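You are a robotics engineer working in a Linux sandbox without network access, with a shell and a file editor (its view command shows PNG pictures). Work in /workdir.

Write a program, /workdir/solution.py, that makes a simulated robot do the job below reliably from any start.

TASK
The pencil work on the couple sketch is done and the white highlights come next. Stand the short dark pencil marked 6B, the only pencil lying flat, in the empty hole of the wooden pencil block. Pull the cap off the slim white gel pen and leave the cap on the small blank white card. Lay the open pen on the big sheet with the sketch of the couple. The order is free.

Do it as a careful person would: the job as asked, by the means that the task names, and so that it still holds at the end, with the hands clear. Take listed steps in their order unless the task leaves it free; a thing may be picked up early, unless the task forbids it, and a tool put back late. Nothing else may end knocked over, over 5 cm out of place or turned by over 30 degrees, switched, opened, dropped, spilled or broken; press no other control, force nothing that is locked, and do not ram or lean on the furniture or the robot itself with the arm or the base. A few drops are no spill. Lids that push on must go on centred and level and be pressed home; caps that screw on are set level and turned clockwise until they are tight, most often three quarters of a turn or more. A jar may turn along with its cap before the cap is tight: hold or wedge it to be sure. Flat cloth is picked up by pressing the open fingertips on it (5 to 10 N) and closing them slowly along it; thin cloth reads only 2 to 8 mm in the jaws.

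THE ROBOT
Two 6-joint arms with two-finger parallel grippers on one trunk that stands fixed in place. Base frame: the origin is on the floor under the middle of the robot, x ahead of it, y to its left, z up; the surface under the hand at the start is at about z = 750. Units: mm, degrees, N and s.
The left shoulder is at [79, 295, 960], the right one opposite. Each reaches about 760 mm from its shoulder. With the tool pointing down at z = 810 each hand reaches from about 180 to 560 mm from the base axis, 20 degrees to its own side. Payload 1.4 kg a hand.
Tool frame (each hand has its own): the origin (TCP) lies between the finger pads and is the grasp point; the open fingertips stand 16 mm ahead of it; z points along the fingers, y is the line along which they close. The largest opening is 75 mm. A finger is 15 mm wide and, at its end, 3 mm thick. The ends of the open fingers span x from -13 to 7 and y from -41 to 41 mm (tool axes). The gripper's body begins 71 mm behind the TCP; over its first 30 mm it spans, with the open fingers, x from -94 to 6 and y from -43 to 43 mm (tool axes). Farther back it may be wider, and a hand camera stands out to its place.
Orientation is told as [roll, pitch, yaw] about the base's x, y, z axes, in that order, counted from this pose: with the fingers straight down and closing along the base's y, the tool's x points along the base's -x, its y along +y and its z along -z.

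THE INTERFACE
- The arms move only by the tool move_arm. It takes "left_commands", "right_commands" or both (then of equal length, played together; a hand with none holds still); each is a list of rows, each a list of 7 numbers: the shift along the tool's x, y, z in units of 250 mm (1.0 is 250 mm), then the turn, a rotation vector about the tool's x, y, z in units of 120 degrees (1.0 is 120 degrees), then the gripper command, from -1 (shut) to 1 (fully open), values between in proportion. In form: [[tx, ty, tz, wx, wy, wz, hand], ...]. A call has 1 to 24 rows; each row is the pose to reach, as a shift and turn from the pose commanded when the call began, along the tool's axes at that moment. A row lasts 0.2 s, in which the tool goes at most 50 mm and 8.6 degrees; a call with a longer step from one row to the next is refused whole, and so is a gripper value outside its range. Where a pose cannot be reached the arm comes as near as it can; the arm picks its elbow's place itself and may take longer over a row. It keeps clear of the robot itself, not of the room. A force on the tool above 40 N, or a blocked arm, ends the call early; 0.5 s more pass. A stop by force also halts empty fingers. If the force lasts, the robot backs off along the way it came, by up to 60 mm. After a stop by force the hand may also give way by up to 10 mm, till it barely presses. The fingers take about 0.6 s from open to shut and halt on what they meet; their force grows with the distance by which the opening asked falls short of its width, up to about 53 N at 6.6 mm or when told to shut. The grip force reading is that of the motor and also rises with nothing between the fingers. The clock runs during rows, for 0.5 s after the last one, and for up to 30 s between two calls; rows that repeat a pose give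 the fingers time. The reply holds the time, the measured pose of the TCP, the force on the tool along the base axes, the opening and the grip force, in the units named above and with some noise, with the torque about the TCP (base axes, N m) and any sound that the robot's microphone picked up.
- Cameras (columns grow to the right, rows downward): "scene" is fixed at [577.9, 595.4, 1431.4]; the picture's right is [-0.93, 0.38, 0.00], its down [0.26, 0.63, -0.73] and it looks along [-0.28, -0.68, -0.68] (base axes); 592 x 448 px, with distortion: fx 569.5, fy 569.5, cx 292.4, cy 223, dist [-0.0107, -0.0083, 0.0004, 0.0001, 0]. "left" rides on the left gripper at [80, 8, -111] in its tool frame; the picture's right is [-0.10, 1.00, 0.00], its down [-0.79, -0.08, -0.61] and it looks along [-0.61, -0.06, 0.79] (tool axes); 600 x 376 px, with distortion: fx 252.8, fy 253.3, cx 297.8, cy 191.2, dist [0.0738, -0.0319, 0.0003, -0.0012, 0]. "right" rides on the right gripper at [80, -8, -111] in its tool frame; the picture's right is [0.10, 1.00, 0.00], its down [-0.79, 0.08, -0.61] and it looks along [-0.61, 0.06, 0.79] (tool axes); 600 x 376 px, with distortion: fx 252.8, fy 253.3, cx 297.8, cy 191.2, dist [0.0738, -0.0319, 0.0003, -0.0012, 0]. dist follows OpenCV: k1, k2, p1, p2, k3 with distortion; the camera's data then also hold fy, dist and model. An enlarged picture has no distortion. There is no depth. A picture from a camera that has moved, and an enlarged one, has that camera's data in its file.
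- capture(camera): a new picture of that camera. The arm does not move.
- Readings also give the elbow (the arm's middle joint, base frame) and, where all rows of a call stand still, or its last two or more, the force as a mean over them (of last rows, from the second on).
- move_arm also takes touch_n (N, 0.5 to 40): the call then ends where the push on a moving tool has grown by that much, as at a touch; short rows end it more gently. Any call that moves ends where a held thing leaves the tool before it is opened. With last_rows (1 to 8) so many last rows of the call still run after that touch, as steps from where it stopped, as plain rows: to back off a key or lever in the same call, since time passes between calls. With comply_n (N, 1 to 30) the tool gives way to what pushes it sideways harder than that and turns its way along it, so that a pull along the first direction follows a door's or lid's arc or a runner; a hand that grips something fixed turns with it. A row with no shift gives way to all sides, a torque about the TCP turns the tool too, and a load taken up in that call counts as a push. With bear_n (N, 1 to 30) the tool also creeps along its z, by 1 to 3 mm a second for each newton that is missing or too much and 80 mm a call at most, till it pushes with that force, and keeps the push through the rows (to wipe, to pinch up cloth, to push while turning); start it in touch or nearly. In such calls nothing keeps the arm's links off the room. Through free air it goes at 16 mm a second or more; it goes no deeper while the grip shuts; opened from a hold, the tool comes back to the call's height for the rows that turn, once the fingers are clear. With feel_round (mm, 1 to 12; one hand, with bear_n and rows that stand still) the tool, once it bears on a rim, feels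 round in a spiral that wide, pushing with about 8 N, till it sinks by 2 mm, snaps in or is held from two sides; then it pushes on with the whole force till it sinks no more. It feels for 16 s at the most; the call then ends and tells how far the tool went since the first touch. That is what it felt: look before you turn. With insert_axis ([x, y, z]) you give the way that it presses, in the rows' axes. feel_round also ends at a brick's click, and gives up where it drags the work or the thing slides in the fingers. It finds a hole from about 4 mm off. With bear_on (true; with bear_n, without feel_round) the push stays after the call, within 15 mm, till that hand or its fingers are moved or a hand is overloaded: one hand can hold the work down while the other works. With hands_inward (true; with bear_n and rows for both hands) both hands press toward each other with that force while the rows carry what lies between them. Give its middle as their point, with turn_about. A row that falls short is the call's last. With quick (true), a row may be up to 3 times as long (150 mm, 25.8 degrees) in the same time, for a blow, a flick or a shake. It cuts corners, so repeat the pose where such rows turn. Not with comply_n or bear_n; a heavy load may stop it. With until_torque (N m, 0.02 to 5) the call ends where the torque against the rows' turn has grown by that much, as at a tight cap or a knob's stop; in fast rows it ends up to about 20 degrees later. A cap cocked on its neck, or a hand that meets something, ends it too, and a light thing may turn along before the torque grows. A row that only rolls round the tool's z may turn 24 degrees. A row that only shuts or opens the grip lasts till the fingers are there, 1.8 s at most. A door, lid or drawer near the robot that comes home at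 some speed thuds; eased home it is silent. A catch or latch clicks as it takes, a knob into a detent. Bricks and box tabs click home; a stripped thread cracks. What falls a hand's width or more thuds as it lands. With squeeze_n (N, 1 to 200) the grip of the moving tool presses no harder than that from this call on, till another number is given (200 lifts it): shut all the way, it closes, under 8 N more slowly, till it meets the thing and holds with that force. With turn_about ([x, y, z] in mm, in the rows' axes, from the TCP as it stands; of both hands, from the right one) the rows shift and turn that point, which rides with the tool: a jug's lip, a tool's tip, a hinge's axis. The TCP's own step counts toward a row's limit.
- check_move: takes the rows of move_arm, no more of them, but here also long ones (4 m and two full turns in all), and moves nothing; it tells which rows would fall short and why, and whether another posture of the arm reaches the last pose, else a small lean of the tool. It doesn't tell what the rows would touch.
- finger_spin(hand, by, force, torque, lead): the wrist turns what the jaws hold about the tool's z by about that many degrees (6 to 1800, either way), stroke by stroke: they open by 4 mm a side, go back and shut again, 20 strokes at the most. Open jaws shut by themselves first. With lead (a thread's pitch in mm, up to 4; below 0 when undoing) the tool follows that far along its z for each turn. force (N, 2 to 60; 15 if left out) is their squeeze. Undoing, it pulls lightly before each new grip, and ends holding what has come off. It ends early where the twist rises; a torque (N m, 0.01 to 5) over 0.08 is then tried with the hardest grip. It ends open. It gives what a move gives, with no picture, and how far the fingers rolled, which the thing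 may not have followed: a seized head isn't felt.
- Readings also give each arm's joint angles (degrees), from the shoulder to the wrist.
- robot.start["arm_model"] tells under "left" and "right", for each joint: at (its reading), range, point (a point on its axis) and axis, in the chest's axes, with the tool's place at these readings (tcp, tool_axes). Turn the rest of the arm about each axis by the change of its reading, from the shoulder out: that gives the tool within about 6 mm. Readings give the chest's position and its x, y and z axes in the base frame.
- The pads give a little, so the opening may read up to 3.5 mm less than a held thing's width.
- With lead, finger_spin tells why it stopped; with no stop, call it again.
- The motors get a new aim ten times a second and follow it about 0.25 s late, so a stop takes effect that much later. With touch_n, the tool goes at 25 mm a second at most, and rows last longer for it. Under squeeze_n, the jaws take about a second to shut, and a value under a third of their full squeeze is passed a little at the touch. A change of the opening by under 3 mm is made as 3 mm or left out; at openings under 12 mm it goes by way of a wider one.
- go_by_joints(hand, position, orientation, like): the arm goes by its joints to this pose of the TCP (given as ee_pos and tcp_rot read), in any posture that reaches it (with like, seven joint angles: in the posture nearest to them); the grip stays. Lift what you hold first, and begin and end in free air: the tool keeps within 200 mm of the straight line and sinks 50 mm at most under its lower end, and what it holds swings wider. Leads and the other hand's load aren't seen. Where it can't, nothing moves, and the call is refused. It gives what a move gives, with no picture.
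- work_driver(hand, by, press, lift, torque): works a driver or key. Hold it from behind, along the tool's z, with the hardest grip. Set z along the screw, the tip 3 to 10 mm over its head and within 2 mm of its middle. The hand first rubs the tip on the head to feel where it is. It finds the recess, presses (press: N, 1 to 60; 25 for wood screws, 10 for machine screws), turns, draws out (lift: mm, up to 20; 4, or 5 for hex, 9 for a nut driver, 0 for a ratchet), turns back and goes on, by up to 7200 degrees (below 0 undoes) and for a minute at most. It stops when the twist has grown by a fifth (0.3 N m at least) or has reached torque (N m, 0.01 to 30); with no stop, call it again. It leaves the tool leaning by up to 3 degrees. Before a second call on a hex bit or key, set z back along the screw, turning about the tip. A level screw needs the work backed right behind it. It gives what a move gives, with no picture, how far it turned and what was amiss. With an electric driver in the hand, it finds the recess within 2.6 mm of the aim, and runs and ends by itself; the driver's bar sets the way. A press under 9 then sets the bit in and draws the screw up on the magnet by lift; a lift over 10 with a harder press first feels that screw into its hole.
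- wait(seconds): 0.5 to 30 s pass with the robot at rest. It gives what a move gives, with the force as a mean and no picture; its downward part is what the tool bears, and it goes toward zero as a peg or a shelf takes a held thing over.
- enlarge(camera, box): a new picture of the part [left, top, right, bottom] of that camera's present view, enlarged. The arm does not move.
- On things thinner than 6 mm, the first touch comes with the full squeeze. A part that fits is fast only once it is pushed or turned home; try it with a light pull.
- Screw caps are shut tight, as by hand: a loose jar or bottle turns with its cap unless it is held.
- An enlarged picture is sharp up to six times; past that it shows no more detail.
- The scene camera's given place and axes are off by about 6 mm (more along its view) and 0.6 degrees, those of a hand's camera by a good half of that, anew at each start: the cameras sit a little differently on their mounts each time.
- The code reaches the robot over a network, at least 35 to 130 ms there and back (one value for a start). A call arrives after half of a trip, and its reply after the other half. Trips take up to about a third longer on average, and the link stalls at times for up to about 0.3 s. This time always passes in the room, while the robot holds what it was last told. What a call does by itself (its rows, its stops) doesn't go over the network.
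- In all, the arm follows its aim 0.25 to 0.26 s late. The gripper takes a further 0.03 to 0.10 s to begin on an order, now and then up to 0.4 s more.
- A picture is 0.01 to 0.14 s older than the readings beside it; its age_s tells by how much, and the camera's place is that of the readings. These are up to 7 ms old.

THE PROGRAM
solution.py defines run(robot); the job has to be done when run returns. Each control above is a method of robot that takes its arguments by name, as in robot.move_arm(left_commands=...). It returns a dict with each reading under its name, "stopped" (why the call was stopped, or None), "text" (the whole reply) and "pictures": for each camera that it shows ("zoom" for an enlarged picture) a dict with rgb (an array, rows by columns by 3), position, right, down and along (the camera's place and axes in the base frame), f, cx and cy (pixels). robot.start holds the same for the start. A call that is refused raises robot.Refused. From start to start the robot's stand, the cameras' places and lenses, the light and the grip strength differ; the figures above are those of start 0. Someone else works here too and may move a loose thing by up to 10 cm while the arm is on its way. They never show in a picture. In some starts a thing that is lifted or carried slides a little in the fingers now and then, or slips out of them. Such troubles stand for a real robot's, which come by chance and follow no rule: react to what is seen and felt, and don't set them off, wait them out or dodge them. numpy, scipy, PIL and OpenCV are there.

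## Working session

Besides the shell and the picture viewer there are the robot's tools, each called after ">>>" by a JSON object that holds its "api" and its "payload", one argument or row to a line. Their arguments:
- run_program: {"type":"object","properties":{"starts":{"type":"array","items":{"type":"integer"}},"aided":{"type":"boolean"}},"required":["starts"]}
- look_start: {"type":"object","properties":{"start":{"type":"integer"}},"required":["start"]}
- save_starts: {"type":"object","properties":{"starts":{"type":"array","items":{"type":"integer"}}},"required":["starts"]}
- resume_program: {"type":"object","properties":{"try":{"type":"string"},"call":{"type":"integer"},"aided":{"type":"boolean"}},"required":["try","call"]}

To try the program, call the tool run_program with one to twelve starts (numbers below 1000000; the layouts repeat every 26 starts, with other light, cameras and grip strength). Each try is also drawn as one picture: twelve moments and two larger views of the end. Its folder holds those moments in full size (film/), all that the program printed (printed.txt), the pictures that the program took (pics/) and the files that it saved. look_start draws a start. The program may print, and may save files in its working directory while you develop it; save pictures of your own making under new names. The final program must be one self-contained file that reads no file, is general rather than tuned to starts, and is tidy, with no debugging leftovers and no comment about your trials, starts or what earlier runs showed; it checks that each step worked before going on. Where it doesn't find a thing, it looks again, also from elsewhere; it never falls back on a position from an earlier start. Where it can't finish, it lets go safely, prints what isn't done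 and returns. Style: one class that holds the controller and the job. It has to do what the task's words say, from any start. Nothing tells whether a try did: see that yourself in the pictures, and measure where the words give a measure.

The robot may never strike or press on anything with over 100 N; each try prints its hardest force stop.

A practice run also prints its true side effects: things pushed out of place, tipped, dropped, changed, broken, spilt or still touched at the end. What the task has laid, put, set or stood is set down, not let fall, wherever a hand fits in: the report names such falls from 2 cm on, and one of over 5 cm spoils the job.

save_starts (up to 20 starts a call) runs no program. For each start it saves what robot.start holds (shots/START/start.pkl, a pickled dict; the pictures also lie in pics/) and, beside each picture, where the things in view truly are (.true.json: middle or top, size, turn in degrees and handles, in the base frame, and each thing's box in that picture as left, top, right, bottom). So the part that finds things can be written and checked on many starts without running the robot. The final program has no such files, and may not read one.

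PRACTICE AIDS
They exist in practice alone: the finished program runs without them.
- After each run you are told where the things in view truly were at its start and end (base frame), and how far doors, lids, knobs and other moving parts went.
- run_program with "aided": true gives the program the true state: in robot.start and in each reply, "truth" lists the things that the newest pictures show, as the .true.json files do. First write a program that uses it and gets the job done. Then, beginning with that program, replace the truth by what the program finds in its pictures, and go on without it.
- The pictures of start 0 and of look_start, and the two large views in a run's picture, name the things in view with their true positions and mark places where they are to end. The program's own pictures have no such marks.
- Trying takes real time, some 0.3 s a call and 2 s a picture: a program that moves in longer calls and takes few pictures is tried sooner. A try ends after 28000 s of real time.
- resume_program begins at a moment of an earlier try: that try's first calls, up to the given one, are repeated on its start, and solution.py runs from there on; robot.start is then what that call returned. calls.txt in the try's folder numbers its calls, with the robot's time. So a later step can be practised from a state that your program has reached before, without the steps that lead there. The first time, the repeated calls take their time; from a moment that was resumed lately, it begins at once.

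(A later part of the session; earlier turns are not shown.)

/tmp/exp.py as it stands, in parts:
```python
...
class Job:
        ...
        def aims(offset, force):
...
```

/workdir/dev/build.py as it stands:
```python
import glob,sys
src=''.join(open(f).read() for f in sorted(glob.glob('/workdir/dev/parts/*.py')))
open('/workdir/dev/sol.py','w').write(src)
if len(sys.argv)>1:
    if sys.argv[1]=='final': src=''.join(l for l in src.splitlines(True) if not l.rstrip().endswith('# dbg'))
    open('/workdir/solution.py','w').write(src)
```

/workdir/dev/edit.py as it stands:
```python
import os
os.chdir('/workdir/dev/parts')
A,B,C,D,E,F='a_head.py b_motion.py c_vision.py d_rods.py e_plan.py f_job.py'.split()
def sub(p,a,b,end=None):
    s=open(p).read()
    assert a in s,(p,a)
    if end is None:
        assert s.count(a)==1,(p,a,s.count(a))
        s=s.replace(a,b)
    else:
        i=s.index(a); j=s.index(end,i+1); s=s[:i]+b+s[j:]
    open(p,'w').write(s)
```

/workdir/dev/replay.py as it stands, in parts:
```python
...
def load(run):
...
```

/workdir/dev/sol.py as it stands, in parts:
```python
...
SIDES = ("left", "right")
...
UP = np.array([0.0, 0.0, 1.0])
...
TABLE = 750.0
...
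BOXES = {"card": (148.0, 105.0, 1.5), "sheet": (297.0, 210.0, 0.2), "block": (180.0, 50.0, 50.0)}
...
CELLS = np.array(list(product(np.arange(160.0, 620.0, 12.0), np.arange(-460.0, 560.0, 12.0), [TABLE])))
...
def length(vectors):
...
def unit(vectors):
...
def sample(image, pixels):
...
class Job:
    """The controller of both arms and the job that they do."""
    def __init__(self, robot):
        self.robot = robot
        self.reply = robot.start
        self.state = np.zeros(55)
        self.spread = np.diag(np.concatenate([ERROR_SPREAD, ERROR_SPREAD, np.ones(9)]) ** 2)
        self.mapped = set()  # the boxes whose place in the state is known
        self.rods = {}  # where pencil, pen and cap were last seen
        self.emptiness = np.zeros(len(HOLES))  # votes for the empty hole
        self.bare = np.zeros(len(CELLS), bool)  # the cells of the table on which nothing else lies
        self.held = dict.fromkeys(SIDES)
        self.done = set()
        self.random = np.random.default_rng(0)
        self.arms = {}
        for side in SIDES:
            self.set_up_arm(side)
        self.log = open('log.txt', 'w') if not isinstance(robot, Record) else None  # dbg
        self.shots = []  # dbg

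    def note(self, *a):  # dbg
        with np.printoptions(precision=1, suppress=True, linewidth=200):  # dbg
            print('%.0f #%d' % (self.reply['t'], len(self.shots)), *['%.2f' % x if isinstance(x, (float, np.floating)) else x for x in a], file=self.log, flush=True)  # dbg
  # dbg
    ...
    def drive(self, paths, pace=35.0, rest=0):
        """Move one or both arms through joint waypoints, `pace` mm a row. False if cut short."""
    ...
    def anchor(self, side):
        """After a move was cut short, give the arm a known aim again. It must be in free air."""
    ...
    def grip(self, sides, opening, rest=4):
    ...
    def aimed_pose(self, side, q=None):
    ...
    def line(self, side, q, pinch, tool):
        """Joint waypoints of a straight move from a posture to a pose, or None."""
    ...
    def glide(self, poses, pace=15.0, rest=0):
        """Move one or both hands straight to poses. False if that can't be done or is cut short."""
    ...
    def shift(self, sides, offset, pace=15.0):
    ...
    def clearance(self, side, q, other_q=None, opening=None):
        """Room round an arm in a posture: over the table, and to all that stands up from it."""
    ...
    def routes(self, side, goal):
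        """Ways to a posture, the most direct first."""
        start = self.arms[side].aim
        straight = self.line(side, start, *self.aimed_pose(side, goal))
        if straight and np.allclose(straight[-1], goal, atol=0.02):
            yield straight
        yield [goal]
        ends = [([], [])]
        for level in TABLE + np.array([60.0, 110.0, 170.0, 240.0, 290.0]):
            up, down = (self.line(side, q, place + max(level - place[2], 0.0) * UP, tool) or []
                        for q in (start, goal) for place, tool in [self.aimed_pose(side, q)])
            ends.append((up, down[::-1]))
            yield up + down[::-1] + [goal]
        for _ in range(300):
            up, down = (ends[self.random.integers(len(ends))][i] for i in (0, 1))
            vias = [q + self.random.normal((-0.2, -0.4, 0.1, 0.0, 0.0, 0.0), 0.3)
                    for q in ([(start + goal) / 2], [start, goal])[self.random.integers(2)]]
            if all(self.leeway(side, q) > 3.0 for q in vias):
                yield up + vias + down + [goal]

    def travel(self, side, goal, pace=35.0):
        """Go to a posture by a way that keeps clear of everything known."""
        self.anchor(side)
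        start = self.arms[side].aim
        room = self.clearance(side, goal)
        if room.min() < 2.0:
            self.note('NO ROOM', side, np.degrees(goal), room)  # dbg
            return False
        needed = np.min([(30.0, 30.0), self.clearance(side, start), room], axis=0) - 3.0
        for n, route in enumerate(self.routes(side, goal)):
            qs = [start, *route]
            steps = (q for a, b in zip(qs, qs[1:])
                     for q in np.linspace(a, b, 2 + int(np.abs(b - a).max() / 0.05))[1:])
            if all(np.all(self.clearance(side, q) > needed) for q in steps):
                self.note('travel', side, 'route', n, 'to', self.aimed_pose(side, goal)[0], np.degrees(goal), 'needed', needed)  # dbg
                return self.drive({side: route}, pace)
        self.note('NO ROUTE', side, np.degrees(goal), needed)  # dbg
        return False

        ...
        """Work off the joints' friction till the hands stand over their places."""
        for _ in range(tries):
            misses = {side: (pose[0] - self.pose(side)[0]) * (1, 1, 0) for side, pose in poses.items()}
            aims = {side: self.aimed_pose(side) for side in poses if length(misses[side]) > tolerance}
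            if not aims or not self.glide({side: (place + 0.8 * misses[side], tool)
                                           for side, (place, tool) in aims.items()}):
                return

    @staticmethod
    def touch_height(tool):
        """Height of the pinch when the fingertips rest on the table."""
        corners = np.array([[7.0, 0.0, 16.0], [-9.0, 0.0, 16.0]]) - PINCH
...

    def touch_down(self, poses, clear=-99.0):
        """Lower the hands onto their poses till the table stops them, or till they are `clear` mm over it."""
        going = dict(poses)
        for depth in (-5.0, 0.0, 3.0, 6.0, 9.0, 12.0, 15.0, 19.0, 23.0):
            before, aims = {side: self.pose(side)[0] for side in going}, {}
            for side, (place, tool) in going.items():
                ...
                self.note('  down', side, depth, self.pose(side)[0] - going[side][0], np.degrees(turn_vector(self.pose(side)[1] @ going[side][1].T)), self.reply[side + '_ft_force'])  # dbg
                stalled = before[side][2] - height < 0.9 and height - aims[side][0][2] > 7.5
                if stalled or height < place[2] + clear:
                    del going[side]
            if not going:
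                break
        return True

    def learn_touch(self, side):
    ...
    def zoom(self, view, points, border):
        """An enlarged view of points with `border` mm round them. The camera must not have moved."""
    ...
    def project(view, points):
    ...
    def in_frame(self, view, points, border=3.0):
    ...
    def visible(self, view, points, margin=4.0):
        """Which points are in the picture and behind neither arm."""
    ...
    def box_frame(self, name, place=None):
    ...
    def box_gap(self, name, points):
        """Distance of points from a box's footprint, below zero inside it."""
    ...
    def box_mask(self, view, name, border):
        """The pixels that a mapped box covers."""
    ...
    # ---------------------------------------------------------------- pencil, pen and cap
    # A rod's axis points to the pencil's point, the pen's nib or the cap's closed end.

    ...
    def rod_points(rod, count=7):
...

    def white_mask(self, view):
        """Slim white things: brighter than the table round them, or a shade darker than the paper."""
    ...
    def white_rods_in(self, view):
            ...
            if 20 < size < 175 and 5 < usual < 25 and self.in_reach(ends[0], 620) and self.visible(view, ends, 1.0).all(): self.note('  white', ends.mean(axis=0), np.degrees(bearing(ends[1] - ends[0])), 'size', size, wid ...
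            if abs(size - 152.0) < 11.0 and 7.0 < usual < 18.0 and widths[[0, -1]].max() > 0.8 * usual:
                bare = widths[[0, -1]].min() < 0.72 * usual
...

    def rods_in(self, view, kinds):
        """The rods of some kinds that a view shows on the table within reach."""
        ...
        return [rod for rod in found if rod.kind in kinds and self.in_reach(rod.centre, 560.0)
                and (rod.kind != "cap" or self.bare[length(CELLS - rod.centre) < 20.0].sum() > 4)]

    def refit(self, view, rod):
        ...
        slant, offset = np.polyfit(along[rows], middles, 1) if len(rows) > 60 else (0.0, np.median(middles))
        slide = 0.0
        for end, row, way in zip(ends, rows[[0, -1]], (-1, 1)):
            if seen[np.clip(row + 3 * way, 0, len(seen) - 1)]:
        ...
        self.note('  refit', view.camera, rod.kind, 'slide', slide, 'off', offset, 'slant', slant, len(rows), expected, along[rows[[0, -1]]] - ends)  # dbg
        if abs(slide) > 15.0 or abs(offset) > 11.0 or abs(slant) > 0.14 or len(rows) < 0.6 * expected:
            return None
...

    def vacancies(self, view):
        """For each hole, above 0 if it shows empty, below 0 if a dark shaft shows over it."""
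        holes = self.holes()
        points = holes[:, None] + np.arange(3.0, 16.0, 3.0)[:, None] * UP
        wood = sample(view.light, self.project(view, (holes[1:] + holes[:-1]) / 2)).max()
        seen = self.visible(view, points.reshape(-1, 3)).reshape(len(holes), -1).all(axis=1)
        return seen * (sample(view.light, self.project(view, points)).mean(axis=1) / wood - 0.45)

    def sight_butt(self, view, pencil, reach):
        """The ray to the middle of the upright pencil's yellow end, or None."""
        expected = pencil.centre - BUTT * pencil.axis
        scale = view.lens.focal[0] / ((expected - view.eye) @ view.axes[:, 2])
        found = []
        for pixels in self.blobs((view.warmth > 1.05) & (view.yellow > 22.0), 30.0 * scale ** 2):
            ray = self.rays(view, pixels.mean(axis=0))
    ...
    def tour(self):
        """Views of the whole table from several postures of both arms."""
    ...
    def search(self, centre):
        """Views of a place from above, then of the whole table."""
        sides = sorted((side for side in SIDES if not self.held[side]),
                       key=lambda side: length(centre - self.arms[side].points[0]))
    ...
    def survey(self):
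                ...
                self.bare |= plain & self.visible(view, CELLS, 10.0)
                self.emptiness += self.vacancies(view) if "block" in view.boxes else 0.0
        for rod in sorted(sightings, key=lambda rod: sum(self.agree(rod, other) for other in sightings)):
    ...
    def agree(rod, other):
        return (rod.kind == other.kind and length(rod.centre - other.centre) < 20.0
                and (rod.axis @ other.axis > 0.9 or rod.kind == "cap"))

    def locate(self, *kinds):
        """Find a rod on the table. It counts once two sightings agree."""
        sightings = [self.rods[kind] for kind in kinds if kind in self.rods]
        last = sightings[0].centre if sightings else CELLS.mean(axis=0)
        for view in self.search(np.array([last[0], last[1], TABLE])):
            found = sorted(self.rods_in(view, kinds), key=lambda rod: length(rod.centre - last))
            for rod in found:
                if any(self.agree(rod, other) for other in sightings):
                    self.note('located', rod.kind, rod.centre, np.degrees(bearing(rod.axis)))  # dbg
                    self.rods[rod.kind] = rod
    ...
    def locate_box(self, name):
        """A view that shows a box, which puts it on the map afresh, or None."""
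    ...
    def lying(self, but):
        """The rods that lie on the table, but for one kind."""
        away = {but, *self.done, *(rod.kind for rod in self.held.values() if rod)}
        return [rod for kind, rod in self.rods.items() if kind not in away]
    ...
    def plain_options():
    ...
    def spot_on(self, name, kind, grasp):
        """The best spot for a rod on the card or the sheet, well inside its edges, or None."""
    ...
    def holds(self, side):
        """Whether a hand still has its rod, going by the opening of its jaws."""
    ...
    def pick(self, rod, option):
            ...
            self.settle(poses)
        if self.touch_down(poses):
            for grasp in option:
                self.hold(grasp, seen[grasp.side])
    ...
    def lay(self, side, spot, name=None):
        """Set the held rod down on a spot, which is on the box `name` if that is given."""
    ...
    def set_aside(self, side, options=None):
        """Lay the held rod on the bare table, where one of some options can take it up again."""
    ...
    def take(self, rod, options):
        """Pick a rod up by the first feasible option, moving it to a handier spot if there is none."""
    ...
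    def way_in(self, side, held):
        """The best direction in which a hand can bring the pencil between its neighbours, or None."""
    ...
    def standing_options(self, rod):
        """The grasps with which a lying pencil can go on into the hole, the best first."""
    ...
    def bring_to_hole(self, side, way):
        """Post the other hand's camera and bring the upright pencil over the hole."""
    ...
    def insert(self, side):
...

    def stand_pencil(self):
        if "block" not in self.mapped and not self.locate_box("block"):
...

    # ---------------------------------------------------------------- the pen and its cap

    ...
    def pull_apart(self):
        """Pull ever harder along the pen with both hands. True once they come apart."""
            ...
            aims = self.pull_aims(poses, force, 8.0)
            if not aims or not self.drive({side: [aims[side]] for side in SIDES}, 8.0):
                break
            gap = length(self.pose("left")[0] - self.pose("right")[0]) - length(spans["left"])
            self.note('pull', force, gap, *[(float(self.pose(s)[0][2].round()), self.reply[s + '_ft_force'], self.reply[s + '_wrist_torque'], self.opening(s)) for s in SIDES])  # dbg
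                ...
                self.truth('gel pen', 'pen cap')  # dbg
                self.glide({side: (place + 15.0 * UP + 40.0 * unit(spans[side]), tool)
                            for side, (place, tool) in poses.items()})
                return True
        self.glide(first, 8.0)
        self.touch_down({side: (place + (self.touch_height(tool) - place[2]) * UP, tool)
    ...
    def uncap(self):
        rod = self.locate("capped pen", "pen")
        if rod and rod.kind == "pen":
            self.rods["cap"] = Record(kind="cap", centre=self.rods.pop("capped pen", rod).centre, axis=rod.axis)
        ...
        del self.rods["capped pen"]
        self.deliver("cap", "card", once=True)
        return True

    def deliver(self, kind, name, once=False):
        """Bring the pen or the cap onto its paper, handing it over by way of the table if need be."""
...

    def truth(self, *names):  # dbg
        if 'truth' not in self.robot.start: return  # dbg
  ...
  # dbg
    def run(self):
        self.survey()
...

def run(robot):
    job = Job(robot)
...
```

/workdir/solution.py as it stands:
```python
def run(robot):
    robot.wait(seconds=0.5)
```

>>> {"api": "resume_program", "payload": {
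  "try": "008_start0",
  "call": 200,
  "aided": true
}}

```text
start 0: the program ran to its end; ended at 143 s after 1 calls; force stops 0; side effects: pencilb is still touched; picture: runs/012_start0/film.png
truly, at the start (base frame, mm): drawing pencil middle [330.0, 50.0, 753.0], turned 0.0 degrees; hole 4 of the pencil block top [424.0, -100.0, 758.0], turned 0.0 degrees; gel pen middle [350.0, 200.0, 755.0], turned -90.0 degrees; sketch sheet middle [625.0, 108.0, 750.0], its own corners [[476.0, 212.0, 750.0], [477.0, 2.0, 750.0], [774.0, 3.0, 750.0], [773.0, 213.0, 750.0]], 100% lying open; drawing pencil middle [340.0, -100.0, 845.0], turned 11.0 degrees; drawing pencil middle [368.0, -100.0, 836.0], turned -7.0 degrees; pen cap middle [350.0, 143.0, 757.0], turned -90.0 degrees; drawing pencil middle [396.0, -100.0, 839.0], turned -12.0 degrees; drawing pencil middle [452.0, -100.0, 845.0], turned -1.0 degrees; small mount board middle [390.0, 380.0, 751.0], turned -90.0 degrees; pencil block middle [410.0, -100.0, 775.0], turned 0.0 degrees; drawing pencil middle [480.0, -100.0, 836.0], turned -1.0 degrees; blending brush middle [645.0, 265.0, 754.0], turned -179.0 degrees; blending stump middle [661.0, 254.0, 755.0], turned 180.0 degrees; block eraser middle [550.0, -175.0, 756.0], turned 10.0 degrees; battery eraser middle [583.0, -244.0, 759.0], turned -6.0 degrees
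truly, at the end (base frame, mm): drawing pencil middle [422.0, -97.0, 870.0], turned -29.0 degrees; hole 4 of the pencil block top [421.0, -97.0, 758.0], turned 1.0 degrees; gel pen middle [350.0, 200.0, 755.0], turned -90.0 degrees; sketch sheet middle [625.0, 108.0, 750.0], its own corners [[476.0, 212.0, 750.0], [477.0, 2.0, 750.0], [774.0, 3.0, 750.0], [773.0, 213.0, 750.0]], 100% lying open; drawing pencil middle [449.0, -96.0, 845.0], turned 51.0 degrees; drawing pencil middle [393.0, -97.0, 839.0], turned 40.0 degrees; drawing pencil middle [477.0, -96.0, 836.0], turned 45.0 degrees; drawing pencil middle [365.0, -98.0, 836.0], turned 32.0 degrees; drawing pencil middle [337.0, -98.0, 845.0], turned 29.0 degrees; pencil block middle [407.0, -97.0, 775.0], turned 1.0 degrees; block eraser middle [550.0, -175.0, 756.0], turned 10.0 degrees; battery eraser middle [583.0, -244.0, 759.0], turned -6.0 degrees; pen cap middle [350.0, 143.0, 757.0], turned -90.0 degrees; eraser button middle [604.0, -247.0, 769.0], slid to -0.0 (shut 0.0, open 2.0); kneaded eraser middle [665.0, -170.0, 756.0]; blue artificial flower bunch middle [697.0, -42.0, 784.0], turned -90.0 degrees
truly, parts that move: eraser button slides from 0 (shut) to 2 (open) mm: -0 at the start, -0 to -0 on the way, -0 at the end
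```

```bash
cd /workdir/dev; grep -h "pull [0-9]" ../runs/00[78]*/log.txt | cut -c1-60 | awk '$5>30'; cat > /tmp/t1.py <<'E'
import sys; sys.path.insert(0,'/workdir/dev')
from replay import *
tiles=[]
for run,ns in (('011_start9',(39,40,41,42)),('011_start10',(63,)),('011_start11',(72,))):
    job,get=load(run)
    for n in ns:
        v=get(n)
        m=job.white_mask(v).astype(np.uint8)
        a=v.rgb[...,::-1].copy()
        cv2.drawContours(a,cv2.findContours(m,cv2.RETR_LIST,cv2.CHAIN_APPROX_NONE)[0],-1,(0,0,255),1)
        tiles.append(a)
cv2.imwrite('/tmp/m.png',np.vstack([np.hstack(tiles[i:i+3]) for i in (0,3)]))
E
python3 /tmp/t1.py
```

```text
242 #112 pull 13.00 139.38 (np.float64(831.0), array([ -7.6,
254 #115 pull 10.00 95.36 (np.float64(808.0), array([-13.1, 
```

View /tmp/m.png

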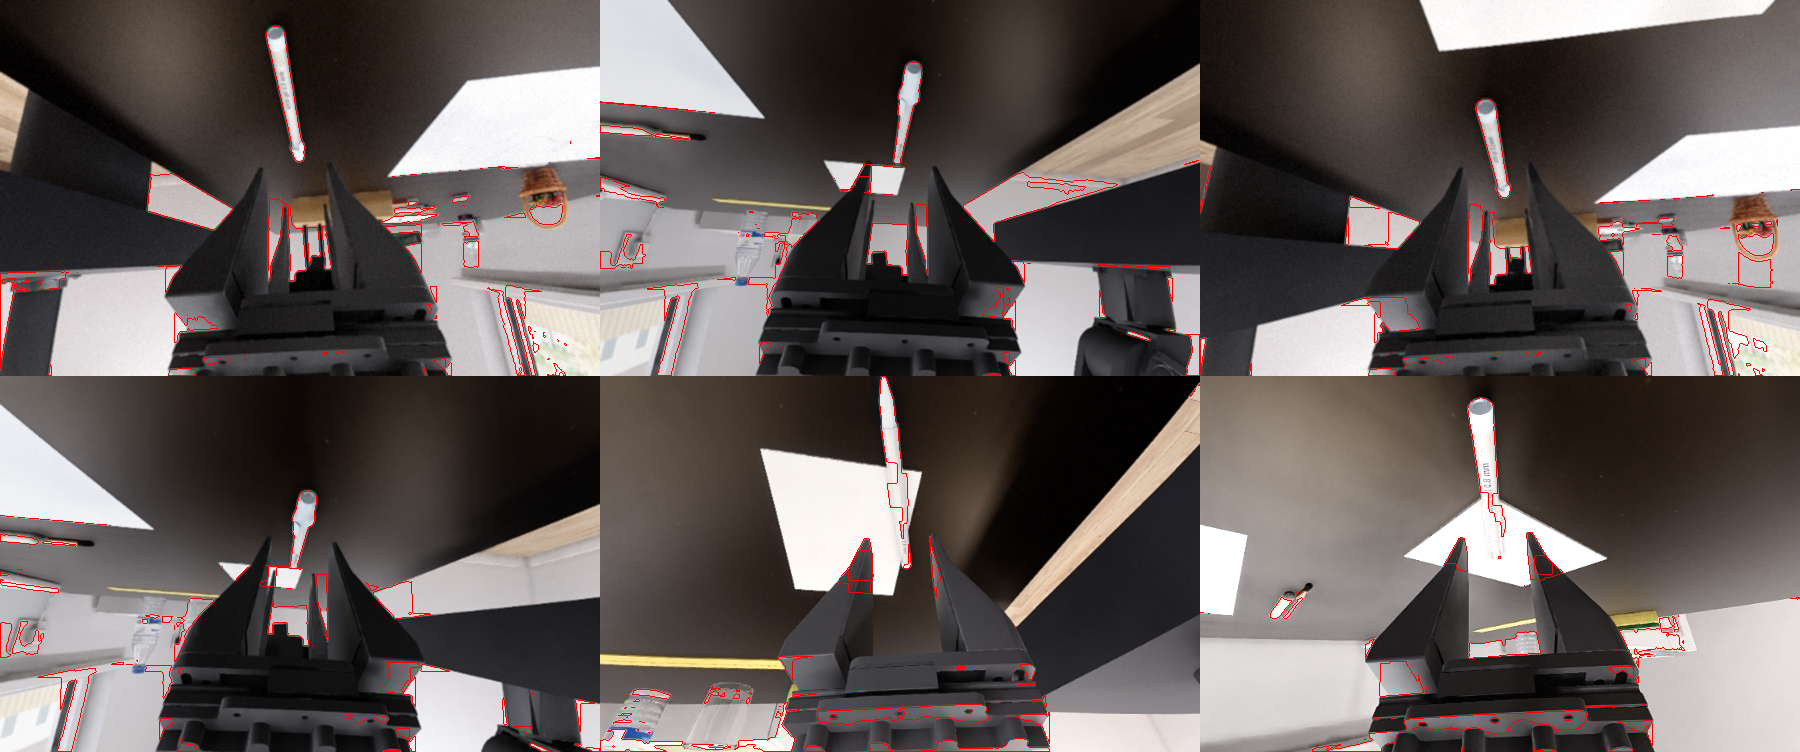

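```bash
cd /workdir/dev; grep -h "#63 \|#62 " ../runs/011_start10/log.txt | cut -c1-170;  grep -h "#7[012] " ../runs/011_start11/log.txt | cut -c1-170
cat > /tmp/e.py <<'E'
import sys; sys.path.insert(0,'/workdir/dev')
from edit import *
sub(D,'    def white_mask(self, view):','''    def on_paper(self, points):
        gaps = [self.box_gap(name, points) for name in self.mapped - {"block"}]
        return np.min(gaps, axis=0) < 8.0 if gaps else np.zeros(points.shape[:-1], bool)

    def white_mask(self, view):
        """Slim white things: brighter than the table round them, or a shade darker than the paper."""
        def square(mm):
            return np.ones((int(mm * max(view.lens.focal[0] / (view.eye[2] - TABLE), 1.3)) | 1,) * 2)

        blue = (view.light + 6.0) / np.exp(view.warmth)
        rise = cv2.morphologyEx(blue, cv2.MORPH_TOPHAT, square(27.0))
        bright = (rise > np.maximum(45.0, 0.45 * cv2.dilate(rise, square(5.0)))) & (blue > 95.0)
        bright &= np.abs(view.warmth + 0.07) < 0.24
        unlined = cv2.morphologyEx(view.light, cv2.MORPH_CLOSE, square(1.8))
        shade = 1.0 - unlined / (cv2.morphologyEx(unlined, cv2.MORPH_CLOSE, square(32.0)) + 1.0)
        inner, outer = (self.box_mask(view, "card", border) | self.box_mask(view, "sheet", border)
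                        for border in (-3.0, 2.5))
        shade *= inner & (cv2.erode(unlined, square(4.0)) > 110.0)
        mask = bright & ~outer | (shade > np.clip(0.45 * cv2.dilate(shade, square(12.0)), 0.035, 0.09))
        bridged = cv2.morphologyEx(mask.astype(np.uint8), cv2.MORPH_CLOSE, square(9.0)) > 0
        return mask | bridged & outer

''','    @staticmethod\n    def profile')
E
python3 /tmp/e.py; python3 build.py
cat > /tmp/t1.py <<'E'
import sys; sys.path.insert(0,'/workdir/dev')
from replay import *
tiles=[]
for run,ns in (('011_start10',(40,41,42,47,49,62,63)),('011_start11',(47,50,54,71,72))):
    job,get=load(run)
    for n in ns:
        v=get(n)
        m=job.white_mask(v).astype(np.uint8)
        a=v.rgb[...,::-1].copy()
        cv2.drawContours(a,cv2.findContours(m,cv2.RETR_LIST,cv2.CHAIN_APPROX_NONE)[0],-1,(0,0,255),1)
        tiles.append(a[:250])
cv2.imwrite('/tmp/m.png',np.vstack([np.hstack(tiles[i:i+3]) for i in range(0,len(tiles),3)]))
E
python3 /tmp/t1.py
```

```text
311 #62 reg left {'card': 0.9, 'sheet': 0.18} cost 1.45 d [ 0.1  0.  -0. ]
311 #62   white [293.3 276.6 755.5] 104.77 size 148.03 [ 6.   8.4 10.  10.2  7.5  9.6  6.2  7.6  7.6  2.1 10.  11.5]
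311 #62   white [606.4 205.5 755.5] 179.86 size 120.01 [ 9.6 10.6  9.1 10.9 11.  10.7 10.7 10.6 11.6 10.3 11.2  7.6]
311 #62 located pen [293.3 276.6 755.5] -75.23
311 #62 take pen (namespace(side='left', along=0.0, way=-1, lean=10.0, opening=36.0),)
311 #62 travel left route 0 to [293.3 276.6 810.6] [  4.2   6.1 136.   42.5 101.1 109.4] needed [27. 27.]
317 #63 reg left {'card': 0.74} cost 2.76 d [ 0.3 -0.4 -0. ]
317 #63   refit left pen slide 27.65 off 0.54 slant 0.01 111 118 [35. -5.]
318 #63 STEP False
318 #63 vantage left [-11.9  69.5 267.3] 1.53
318 #63 travel left route 0 to [483.5  24.  897.9] [ 42.6  26.9 101.5  16.  104.3 -90.7] needed [27. 27.]
321 #70 reg left {'card': 0.77} cost 1.03 d [0.2 0.  0. ]
321 #70   white [345.2 215.5 755.5] 48.00 size 142.96 [ 8.9  9.1  9.4  9.6  9.  10.5  7.1  7.4  7.2  6.9  6.8  6.1]
321 #70 located pen [345.2 215.5 755.5] 48.00
321 #70 take pen (namespace(side='left', along=0.0, way=1, lean=32.0, opening=36.0),)
321 #70 travel left route 0 to [345.2 215.5 812.5] [ 26.2  11.1 131.7  27.9 120.   70.6] needed [27. 27.]
325 #71 reg left {'card': 0.83, 'sheet': 0.34} cost 2.74 d [ 0.6 -0.7 -0. ]
325 #71   refit left pen slide -2.72 off -0.54 slant -0.01 114 125 [ 23. -14.]
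327 #72 reg left {'card': 0.72, 'sheet': 0.33} cost 2.13 d [ 0.2 -0.3 -0.1]
327 #72   refit left pen slide -35.12 off 1.75 slant 0.04 98 116 [  5. -48.]
328 #72 STEP False
328 #72 travel left route 0 to [ 310.   360.8 1008.5] [-15.  -8. 102.  70.  90.   0.] needed [27. 27.]
335 #72 vantage right [-81.9 -64.3 318.6] 1.20
335 #72 travel right route 0 to [519.4 -29.6 958.8] [13.3 54.4 43.1 64.3 44.  62.5] needed [27. 27.]
```

View /tmp/m.png

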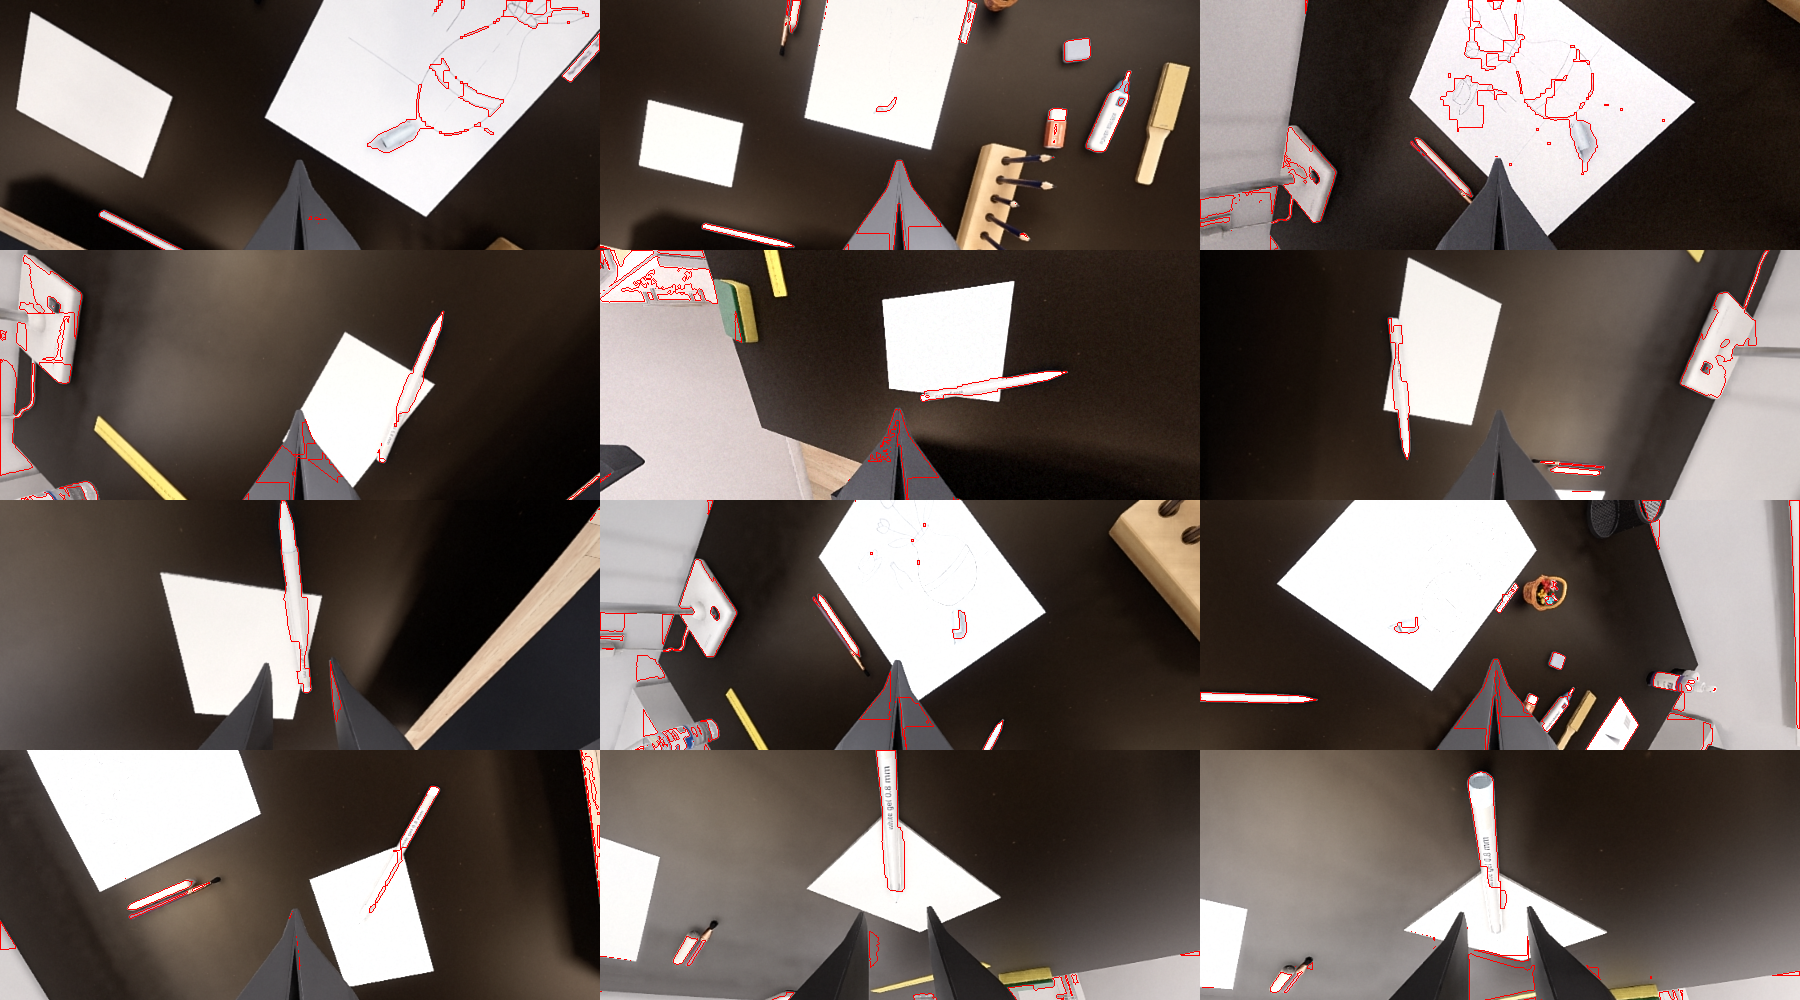

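```bash
cd /workdir/runs; grep -B2 "route [0-9][0-9]\|route [7-9] \|NO RO" 009*/log.txt 01[01]*/log.txt | grep "travel\|NO RO" | cut -c1-170 | head -30
```

```text
009_start1/log.txt-91 #36 travel left route 0 to [297.8 184.7 812.9] [  9.6   5.9 139.6  27.5  54.  -79.7] needed [27. 27.]
009_start1/log.txt:96 #36 travel right route 9 to [297.9  81.7 812.9] [ 52.   28.5 110.3   9.1  65.7 -29.8] needed [27. 27.]
009_start2/log.txt:41 #13 travel right route 29 to [ 398.  -268.3  885.4] [ -19.5   25.5  108.2   60.7   24.4 -105. ] needed [21.5 23.6]
009_start2/log.txt:73 #23 travel right route 8 to [ 296.2 -367.7 1007.4] [-15.  -8. 102.  70.  90.   0.] needed [27.  15.5]
009_start2/log.txt-82 #24 travel left route 0 to [340.3 136.7 812.9] [ 18.   13.3 130.3  20.   55.5 -67.2] needed [27. 27.]
009_start2/log.txt:89 #24 travel right route 17 to [340.5  33.7 812.9] [ 41.7  28.7 109.8  13.   60.8 -40. ] needed [27. 27.]
009_start3/log.txt-73 #24 travel left route 0 to [349.3 235.9 812.9] [ -1.4  16.5 126.1  38.7  54.1 -93.3] needed [27. 27.]
009_start3/log.txt:76 #24 travel right route 9 to [349.5 132.9 812.9] [ 51.1  42.4  87.   18.8  66.2 -32.2] needed [27. 27.]
010_start5/log.txt:35 #11 travel right route 71 to [ 412.5 -269.2  885.9] [ -19.9   30.3  104.6   66.5   21.1 -109.5] needed [20.6 24.3]
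010_start5/log.txt-74 #22 travel left route 0 to [355.2 137.1 812.9] [ 17.1  16.1 126.5  25.4  55.7 -68.1] needed [27. 27.]
010_start5/log.txt:80 #22 travel right route 16 to [355.5  34.1 812.9] [ 40.7  30.7 106.6  17.4  61.  -41.7] needed [27. 27.]
010_start6/log.txt-69 #27 travel left route 0 to [352.2 235.6 812.9] [ -3.1  19.5 122.5  43.6  50.9 -91.9] needed [27. 27.]
010_start6/log.txt:72 #27 travel right route 9 to [352.3 132.6 812.9] [ 51.   40.1  90.   15.7  64.  -33.8] needed [27. 27.]
010_start7/log.txt-74 #24 travel left route 0 to [294.3 192.5 812.9] [  7.1   4.9 140.4  27.6  49.8 -78.7] needed [27. 27.]
010_start7/log.txt:81 #24 travel right route 9 to [296.   89.5 812.9] [ 52.3  29.4 109.5   9.1  66.7 -32.6] needed [27. 27.]
011_start10/log.txt-72 #28 travel left route 0 to [294.9 192.3 812.9] [  9.2   6.8 138.7  28.7  54.  -78.2] needed [27. 27.]
011_start10/log.txt:75 #28 travel right route 9 to [295.   89.3 812.9] [ 55.1  28.2 110.4   5.   72.2 -30.7] needed [27. 27.]
011_start11/log.txt:39 #12 travel right route 28 to [ 399.5 -272.2  884.2] [ -20.9   25.8  108.1   61.    22.7 -101.4] needed [20.7 19.1]
011_start11/log.txt-88 #35 travel left route 0 to [347.1 135.4 812.9] [ 16.3  15.5 127.6  23.7  53.2 -70.8] needed [27. 27.]
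011_start11/log.txt:93 #35 travel right route 8 to [346.2  32.4 812.9] [ 40.6  28.4 109.8  12.7  58.6 -35.5] needed [27. 27.]
011_start9/log.txt-76 #38 travel left route 0 to [350.9 240.5 812.9] [ -2.9  14.6 127.9  37.2  51.8 -93.5] needed [27. 27.]
011_start9/log.txt:80 #38 travel right route 9 to [352.2 137.5 812.9] [ 49.6  45.4  82.4  25.9  65.7 -33.5] needed [27. 27.]
```

```bash
cd /workdir/dev; cp -r parts parts_v1; cat > /tmp/e.py <<'E'
import sys; sys.path.insert(0,'/workdir/dev')
from edit import *
# --- white things
sub(D,'        unlined = cv2.morphologyEx(view.light, cv2.MORPH_CLOSE, square(1.8))\n','''        unlined = np.where(self.box_mask(view, "sheet", 0.0),
                           cv2.morphologyEx(view.light, cv2.MORPH_CLOSE, square(3.1)), view.light)
''')
sub(D,'''            if abs(size - 152.0) < 11.0 and 7.0''','''            vague = self.on_paper(ends).any()  # there only its shading shows
            if (128.0 < size < 176.0 and 3.0 < usual < 28.0 if vague else
                    141.0 < size < 163.0 and 7.0 < usual < 18.0 and widths[[0, -1]].max() > 0.8 * usual):
                bare = not vague and widths[[0, -1]].min() < 0.72 * usual
                kind = "pen" if bare or "cap" in self.rods else "capped pen"
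            elif (18.0 < size < 60.0 and 4.0 < usual < 28.0 if vague else
                  23.0 < size < 39.0 and 8.5 < usual < 18.0):
                kind = "cap"
            else:
                continue
            axis = unit(ends[1] - ends[0])
            if self.visible(view, ends + np.array([[-4.0], [4.0]]) * axis, 1.0).all():
                thicker = widths[-3:].sum() > widths[:3].sum()
                yield Record(kind=kind, centre=ends.mean(axis=0), axis=axis if thicker else -axis)

''','    def rods_in(self')
sub(D,"    # A rod's axis points to the pencil's point, the pen's nib or the cap's closed end.","    # The pencil's axis points to its point, the capped pen's to its cap.")
sub(D,'''                and (rod.kind != "cap" or self.bare[length(CELLS - rod.centre) < 20.0].sum() > 4)]''','''                and (rod.kind != "cap" or self.on_paper(rod.centre)
                     or self.bare[length(CELLS - rod.centre) < 20.0].sum() > 4)]''')
sub(D,'        slide = 0.0\n','''        plain, slide = seen & ~(self.on_paper(line) & (rod.kind != "pencil")), 0.0
        slopes = np.abs((line[rows[[0, -1]]] - view.eye) @ rod.axis) / (view.eye[2] - TABLE)
        for slope, end, row, way in sorted(zip(slopes, ends, rows[[0, -1]], (-1, 1)), reverse=True):
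            if plain[np.clip(row + 3 * way, 0, len(seen) - 1)]:
                miss, blur = along[row] - end - 0.6 * way * radius * slope, 2.0 + radius * slope * (0.4 + 0.4 * slope)
                slide = np.clip(slide, miss - blur, miss + blur)
        expected = np.sum((seen + 2.0 * plain) * (along > ends[0] + slide) * (along < ends[1] + slide)) / 3.0
        self.note('  refit', view.camera, rod.kind, 'slide', slide, 'off', offset, 'slant', slant, len(rows), expected, along[rows[[0, -1]]] - ends, slopes)  # dbg
''','        if abs(slide) > 15.0')
sub(D,'    def vacancies(self, view):','''    def vacancies(self, view):
        """For each hole, above 0 if wood shows right behind it, below 0 if a dark shaft hides that."""
        holes = self.holes()
        away = (holes - view.eye) * (1, 1, 0)
        points = holes[:, None] + np.arange(9.0, 18.0, 2.0)[:, None] * unit(away)[:, None]
        beside = np.arange(-3.0, 3.1)[:, None, None, None] * np.cross(UP, unit(away))[:, None]
        light = sample(view.light, self.project(view, points + beside)).mean(axis=2).min(axis=0)
        wood = sample(view.light, self.project(view, (holes[1:] + holes[:-1]) / 2)).max()
        fit = self.visible(view, points.reshape(-1, 3)).reshape(len(holes), -1).all(axis=1)
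        fit &= np.abs(unit(away) @ self.box_frame("block")[1][:, 1]) > 0.45
        fit &= length(away) > 0.33 * (view.eye[2] - holes[0, 2])
        return fit * ("block" in view.boxes) * (light / wood - 0.5)

''','    def sight_butt')
# --- motion
sub(B,'''                stalled = before[side][2] - height < 0.9 and height - aims[side][0][2] > 7.5
                if stalled or height < place[2] + clear:
                    del going[side]
            if not going:
                break
        return True
''','''                pressing = height - aims[side][0][2] > 7.5 or self.reply[side + "_ft_force"][2] > 8.0
                if height < place[2] + clear:
                    del going[side]
                elif pressing and before[side][2] - height < 0.9:
                    del going[side]
                    stopped.append(side)
            if not going:
                break
        return not stopped or self.shift(stopped, 3.0 * UP)
''')
sub(B,'        going = dict(poses)\n','        going, stopped = dict(poses), []\n')
sub(B,'''        needed = np.min([(30.0, 30.0), self.clearance(side, start), room], axis=0) - 3.0''','''        for most in (30.0, 15.0):
            needed = np.min([(most, most), self.clearance(side, start), room], axis=0) - 3.0
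            n = 0  # dbg
            for route in self.routes(side, goal):
                n += 1  # dbg
                qs = [start, *route]
                steps = (q for a, b in zip(qs, qs[1:])
                         for q in np.linspace(a, b, 2 + int(np.abs(b - a).max() / 0.05))[1:])
                if all(np.all(self.clearance(side, q) > needed) for q in steps):
                    self.note('travel', side, 'route', n - 1, 'to', self.aimed_pose(side, goal)[0], np.degrees(goal), 'needed', needed)  # dbg
                    return self.drive({side: route}, pace)
''',"        self.note('NO ROUTE'")
sub(B,'for _ in range(300):','for _ in range(200):')
# --- plan
sub(A,'        self.done = set()\n','        self.checked = set()  # the steps seen to be done since anything was last picked up\n')
sub(E,'self.emptiness += self.vacancies(view) if "block" in view.boxes else 0.0','self.emptiness += self.vacancies(view)')
sub(E,'''        return (rod.kind == other.kind and length(rod.centre - other.centre) < 20.0
                and (rod.axis @ other.axis > 0.9 or rod.kind == "cap"))
''','''        return (rod.kind == other.kind and length(rod.centre - other.centre) < 20.0
                and (rod.axis @ other.axis > 0.9 or rod.kind in ("pen", "cap")))

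    def sight(self, view, kinds, last):
        """The rods in a view or else in enlarged views of its papers, which are better exposed."""
        parts = [self.rod_points(rod, 2) for rod in last if self.on_paper(rod.centre)]
        for name in sorted(view.boxes - {"block"}):
            origin, axes = self.box_frame(name)
            parts.append(origin + (np.array(list(product((-0.3, 0.3), (-0.3, 0.3), [0]))) * BOXES[name]) @ axes.T)
        closer = (self.zoom(view, points, 45.0) for points in parts if self.in_frame(view, points).any())
        return next(filter(None, (self.rods_in(each, kinds) for each in chain([view], closer))), [])
''')
sub(E,'''        sightings = [self.rods[kind] for kind in kinds if kind in self.rods]''','''        last = [self.rods[kind] for kind in kinds if kind in self.rods]
        centre = last[0].centre if last else CELLS.mean(axis=0)
        sightings = list(last)
        for view in self.search(centre):
            found = sorted(self.sight(view, kinds, last), key=lambda rod: length(rod.centre - centre))
''','            for rod in found:')
sub(E,'''        sides = sorted((side for side in SIDES if not self.held[side]),''','''        centre = np.array([centre[0], centre[1], TABLE])
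        sides = sorted((side for side in SIDES if not self.held[side]),''')
sub(E,'away = {but, *self.done, *(rod','away = {but, *(rod')
sub(E,'''        if self.touch_down(poses):
''','''        self.checked.clear()
        if self.touch_down(poses, 1.5 if self.on_paper(rod.centre) else -99.0):
''')
sub(B,'def touch_down(self, poses, clear=-99.0):','def touch_down(self, poses, clear):')
# --- job
sub(F,'    def stand_pencil(self):','''    def pencil_stands(self):
        """Whether a shaft shows in the hole that was empty."""
        votes = 0.0
        for view in chain(map(self.look, SIDES), self.tour()):
            votes += self.vacancies(view)[self.emptiness.argmax()]
            self.note('stands?', self.vacancies(view))  # dbg
            if abs(votes) > 0.25:
                break
        if votes < -0.1:
            self.rods.pop("pencil", None)
        return votes < -0.1

    def stand_pencil(self):
        if "block" not in self.mapped and not self.locate_box("block"):
            return False
        if "pencil" not in self.rods and self.pencil_stands():
            return True
        rod = self.locate("pencil")
        if rod is None:
            return self.pencil_stands()
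        option = self.take(rod, self.standing_options(rod))
        if not option:
            return False
        side = option[0].side
        for _ in range(4):
            way = self.holds(side) and self.way_in(side, self.held[side])
            if not way:
                break
            if self.bring_to_hole(side, way):
                if self.insert(side):
                    self.grip([side], 20.0)
                    self.held[side] = None
                self.shift([side], 8.0 * UP - 40.0 * way.facing, 8.0)
                self.shift([side], 25.0 * UP - 35.0 * way.facing)
                if not self.holds(side):
                    return self.pencil_stands()
            if self.holds(side):
                self.locate_box("block")
        return False

''','    # ---------------------------------------------------------------- the pen and its cap')
sub(F,'''            if not aims or not self.drive({side: [aims[side]] for side in SIDES}, 8.0):
                break
''','''            pulling = aims and self.drive({side: [aims[side]] for side in SIDES}, 8.0)
''')
sub(F,'''                self.glide({side: (place + 15.0 * UP + 40.0 * unit(spans[side]), tool)
                            for side, (place, tool) in poses.items()})
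                return True
''','''                for side in SIDES:
                    self.anchor(side)
                self.glide({side: (place + 15.0 * UP + 40.0 * unit(spans[side]), tool)
                            for side, (place, tool) in poses.items()})
                return True
            if not pulling:
                break
''')
sub(F,'''        rod = self.locate("capped pen", "pen")
''','''        if "cap" in self.rods:
            return True
        rod = self.locate("capped pen", "pen")
''')
sub(F,'''        self.deliver("cap", "card", once=True)
        return True
''','''        self.pass_on(option[1].side, "card")
        return True
''')
sub(F,'    def deliver(self, kind, name, once=False):','''    def bearers(self, kind, name):
        """The options whose grasp can lay a rod on its paper."""
        return [option for option in self.plain_options() if self.spot_on(name, kind, option[0])]

    def pass_on(self, side, name):
        """Lay a held rod on its paper or else on the table, where a better grasp can take it."""
        held = self.held[side]
        if name not in self.mapped:
            return self.set_aside(side)
        spot = self.spot_on(name, held.kind, held.grasp)
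        return self.lay(side, spot, name) if spot else self.set_aside(side, self.bearers(held.kind, name))

    def deliver(self, kind, name):
        """Get the open pen or the cap onto its paper."""
        if "cap" not in self.rods or name not in self.mapped and not self.locate_box(name):
            return False
        for _ in range(8):
            side = next((side for side in SIDES if self.holds(side) and self.held[side].kind == kind), None)
            if side is None:
                rod = self.locate(kind)
                if rod is None or self.box_gap(name, self.rod_points(rod)).max() < -4.0:
                    return rod is not None
                self.take(rod, self.bearers(kind, name))
            elif not self.pass_on(side, name) and self.holds(side):
                self.locate_box(name)
        return False

    # ---------------------------------------------------------------- the whole job

    def empty_hands(self):
        for _, side in product(range(3), SIDES):
            if self.holds(side):
                self.set_aside(side)

''','    def truth(self')
sub(F,'    def run(self):','''    def attempt(self, action, *arguments):
        try:
            return action(*arguments)
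        except (self.robot.Refused, np.linalg.LinAlgError) as error:
            print(f"{action.__name__} was broken off: {error}")
            return False

    def run(self):
        """Do each step that isn't seen to be done, and look at all of them again at the end."""
        steps = {"stand the pencil in the block": (self.stand_pencil,),
                 "pull the cap off the pen": (self.uncap,),
                 "lay the open pen on the sheet": (self.deliver, "pen", "sheet"),
                 "leave the cap on the card": (self.deliver, "cap", "card")}
        self.attempt(self.survey)
        for _, name in product(range(5), steps):
            if name not in self.checked:
                if self.attempt(*steps[name]):
                    self.checked.add(name)
                else:
                    self.attempt(self.empty_hands)
                self.note('STEP', name, name in self.checked)  # dbg
        for side in SIDES:
            self.attempt(self.park, side)
        for name in steps:
            if name not in self.checked:
                print("Not done:", name)


''','def run(robot):')
E
python3 /tmp/e.py; python3 build.py
cat > /tmp/t3.py <<'E'
import sys; sys.path.insert(0,'/workdir/dev')
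from replay import *
np.set_printoptions(precision=2,suppress=True)
import re
for run in ('009_start1','009_start2','009_start3','010_start5','010_start6','010_start7','011_start9','011_start10','011_start11'):
    job,get=load(run)
    tot=0; cnt=0; worst=[]
    m=re.search(r'#(\d+) map',open(f'/workdir/runs/{run}/log.txt').read())
    for n in range(3,int(m.group(1))+1):
        v=job.vacancies(get(n)); tot=tot+v; cnt=cnt+(v!=0); worst+=list((v*np.array([-1,-1,-1,1,-1,-1]))[v!=0])
    m=re.search(r'#(\d+) stands',open(f'/workdir/runs/{run}/log.txt').read()); n=int(m.group(1))
    print(run,tot,cnt,round(min(worst),2),job.vacancies(get(n-1)),job.vacancies(get(n)))
E
python3 /tmp/t3.py
```

```text
009_start1 [-0.66 -0.66 -0.87  2.54 -1.76 -1.78] [2 2 3 5 5 5] 0.21 [-0. -0. -0. -0. -0. -0.] [-0.42 -0.42 -0.43 -0.44 -0.42 -0.42]
009_start2 [-0.74 -0.79 -1.1   1.94 -1.19 -0.36] [3 3 4 4 4 1] 0.15 [-0.44 -0.42 -0.4  -0.41 -0.37 -0.  ] [-0.46 -0.44 -0.45 -0.41 -0.44 -0.47]
009_start3 [-1.9  -2.34 -2.85  3.59 -2.47 -2.48] [5 6 7 7 6 6] 0.3 [-0.31 -0.42 -0.42 -0.37 -0.45 -0.45] [-0.45 -0.45 -0.47 -0.46 -0.45 -0.45]
010_start5 [-0.58 -1.01 -0.93  1.49 -0.41 -0.37] [2 3 3 3 1 1] 0.21 [-0.45 -0.45 -0.43 -0.43 -0.4  -0.38] [-0. -0. -0. -0. -0. -0.]
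010_start6 [-1.74 -2.18 -2.19  3.13 -2.12 -1.91] [5 6 6 6 6 5] 0.18 [-0.33 -0.34 -0.32 -0.26 -0.37 -0.41] [-0.45 -0.46 -0.46 -0.47 -0.46 -0.47]
010_start7 [-0.88 -0.93 -0.95  2.7  -1.73 -1.74] [3 3 3 5 5 5] 0.22 [-0.47 -0.48 -0.47 -0.39 -0.48 -0.47] [-0.    0.   -0.46 -0.47 -0.46 -0.46]
011_start9 [-1.33 -1.75 -2.13  3.12 -1.83 -1.72] [4 5 6 6 5 5] 0.19 [-0.29 -0.32 -0.32 -0.24 -0.37 -0.35] [-0.43 -0.44 -0.44 -0.44 -0.   -0.  ]
011_start10 [-0.69 -0.91 -0.97  2.58 -1.75 -1.85] [2 3 3 5 5 5] 0.24 [-0.47 -0.48 -0.47 -0.38 -0.48 -0.47] [-0.42 -0.44 -0.43 -0.44 -0.44 -0.44]
011_start11 [-0.64 -0.65 -0.8   1.45 -0.75 -0.44] [2 2 2 3 2 1] 0.26 [-0.45 -0.45 -0.45 -0.45 -0.44 -0.44] [-0. -0. -0. -0. -0. -0.]
```

```bash
cd /workdir/dev; cat > exp_pull.txt <<'E'
old = Job.survey
def exp(self):
    old(self)
    rod = self.locate("capped pen")
    o = self.take(rod, [(Record(side='left', along=-62.0, way=1, lean=38.0, opening=36.0), Record(side='right', along=22.0, way=-1, lean=38.0, opening=36.0))])
    if o: self.pull_apart()
    raise SystemExit
Job.survey = exp
E
cat sol.py exp_pull.txt > ../solution.py
```

```text
(no output)
```

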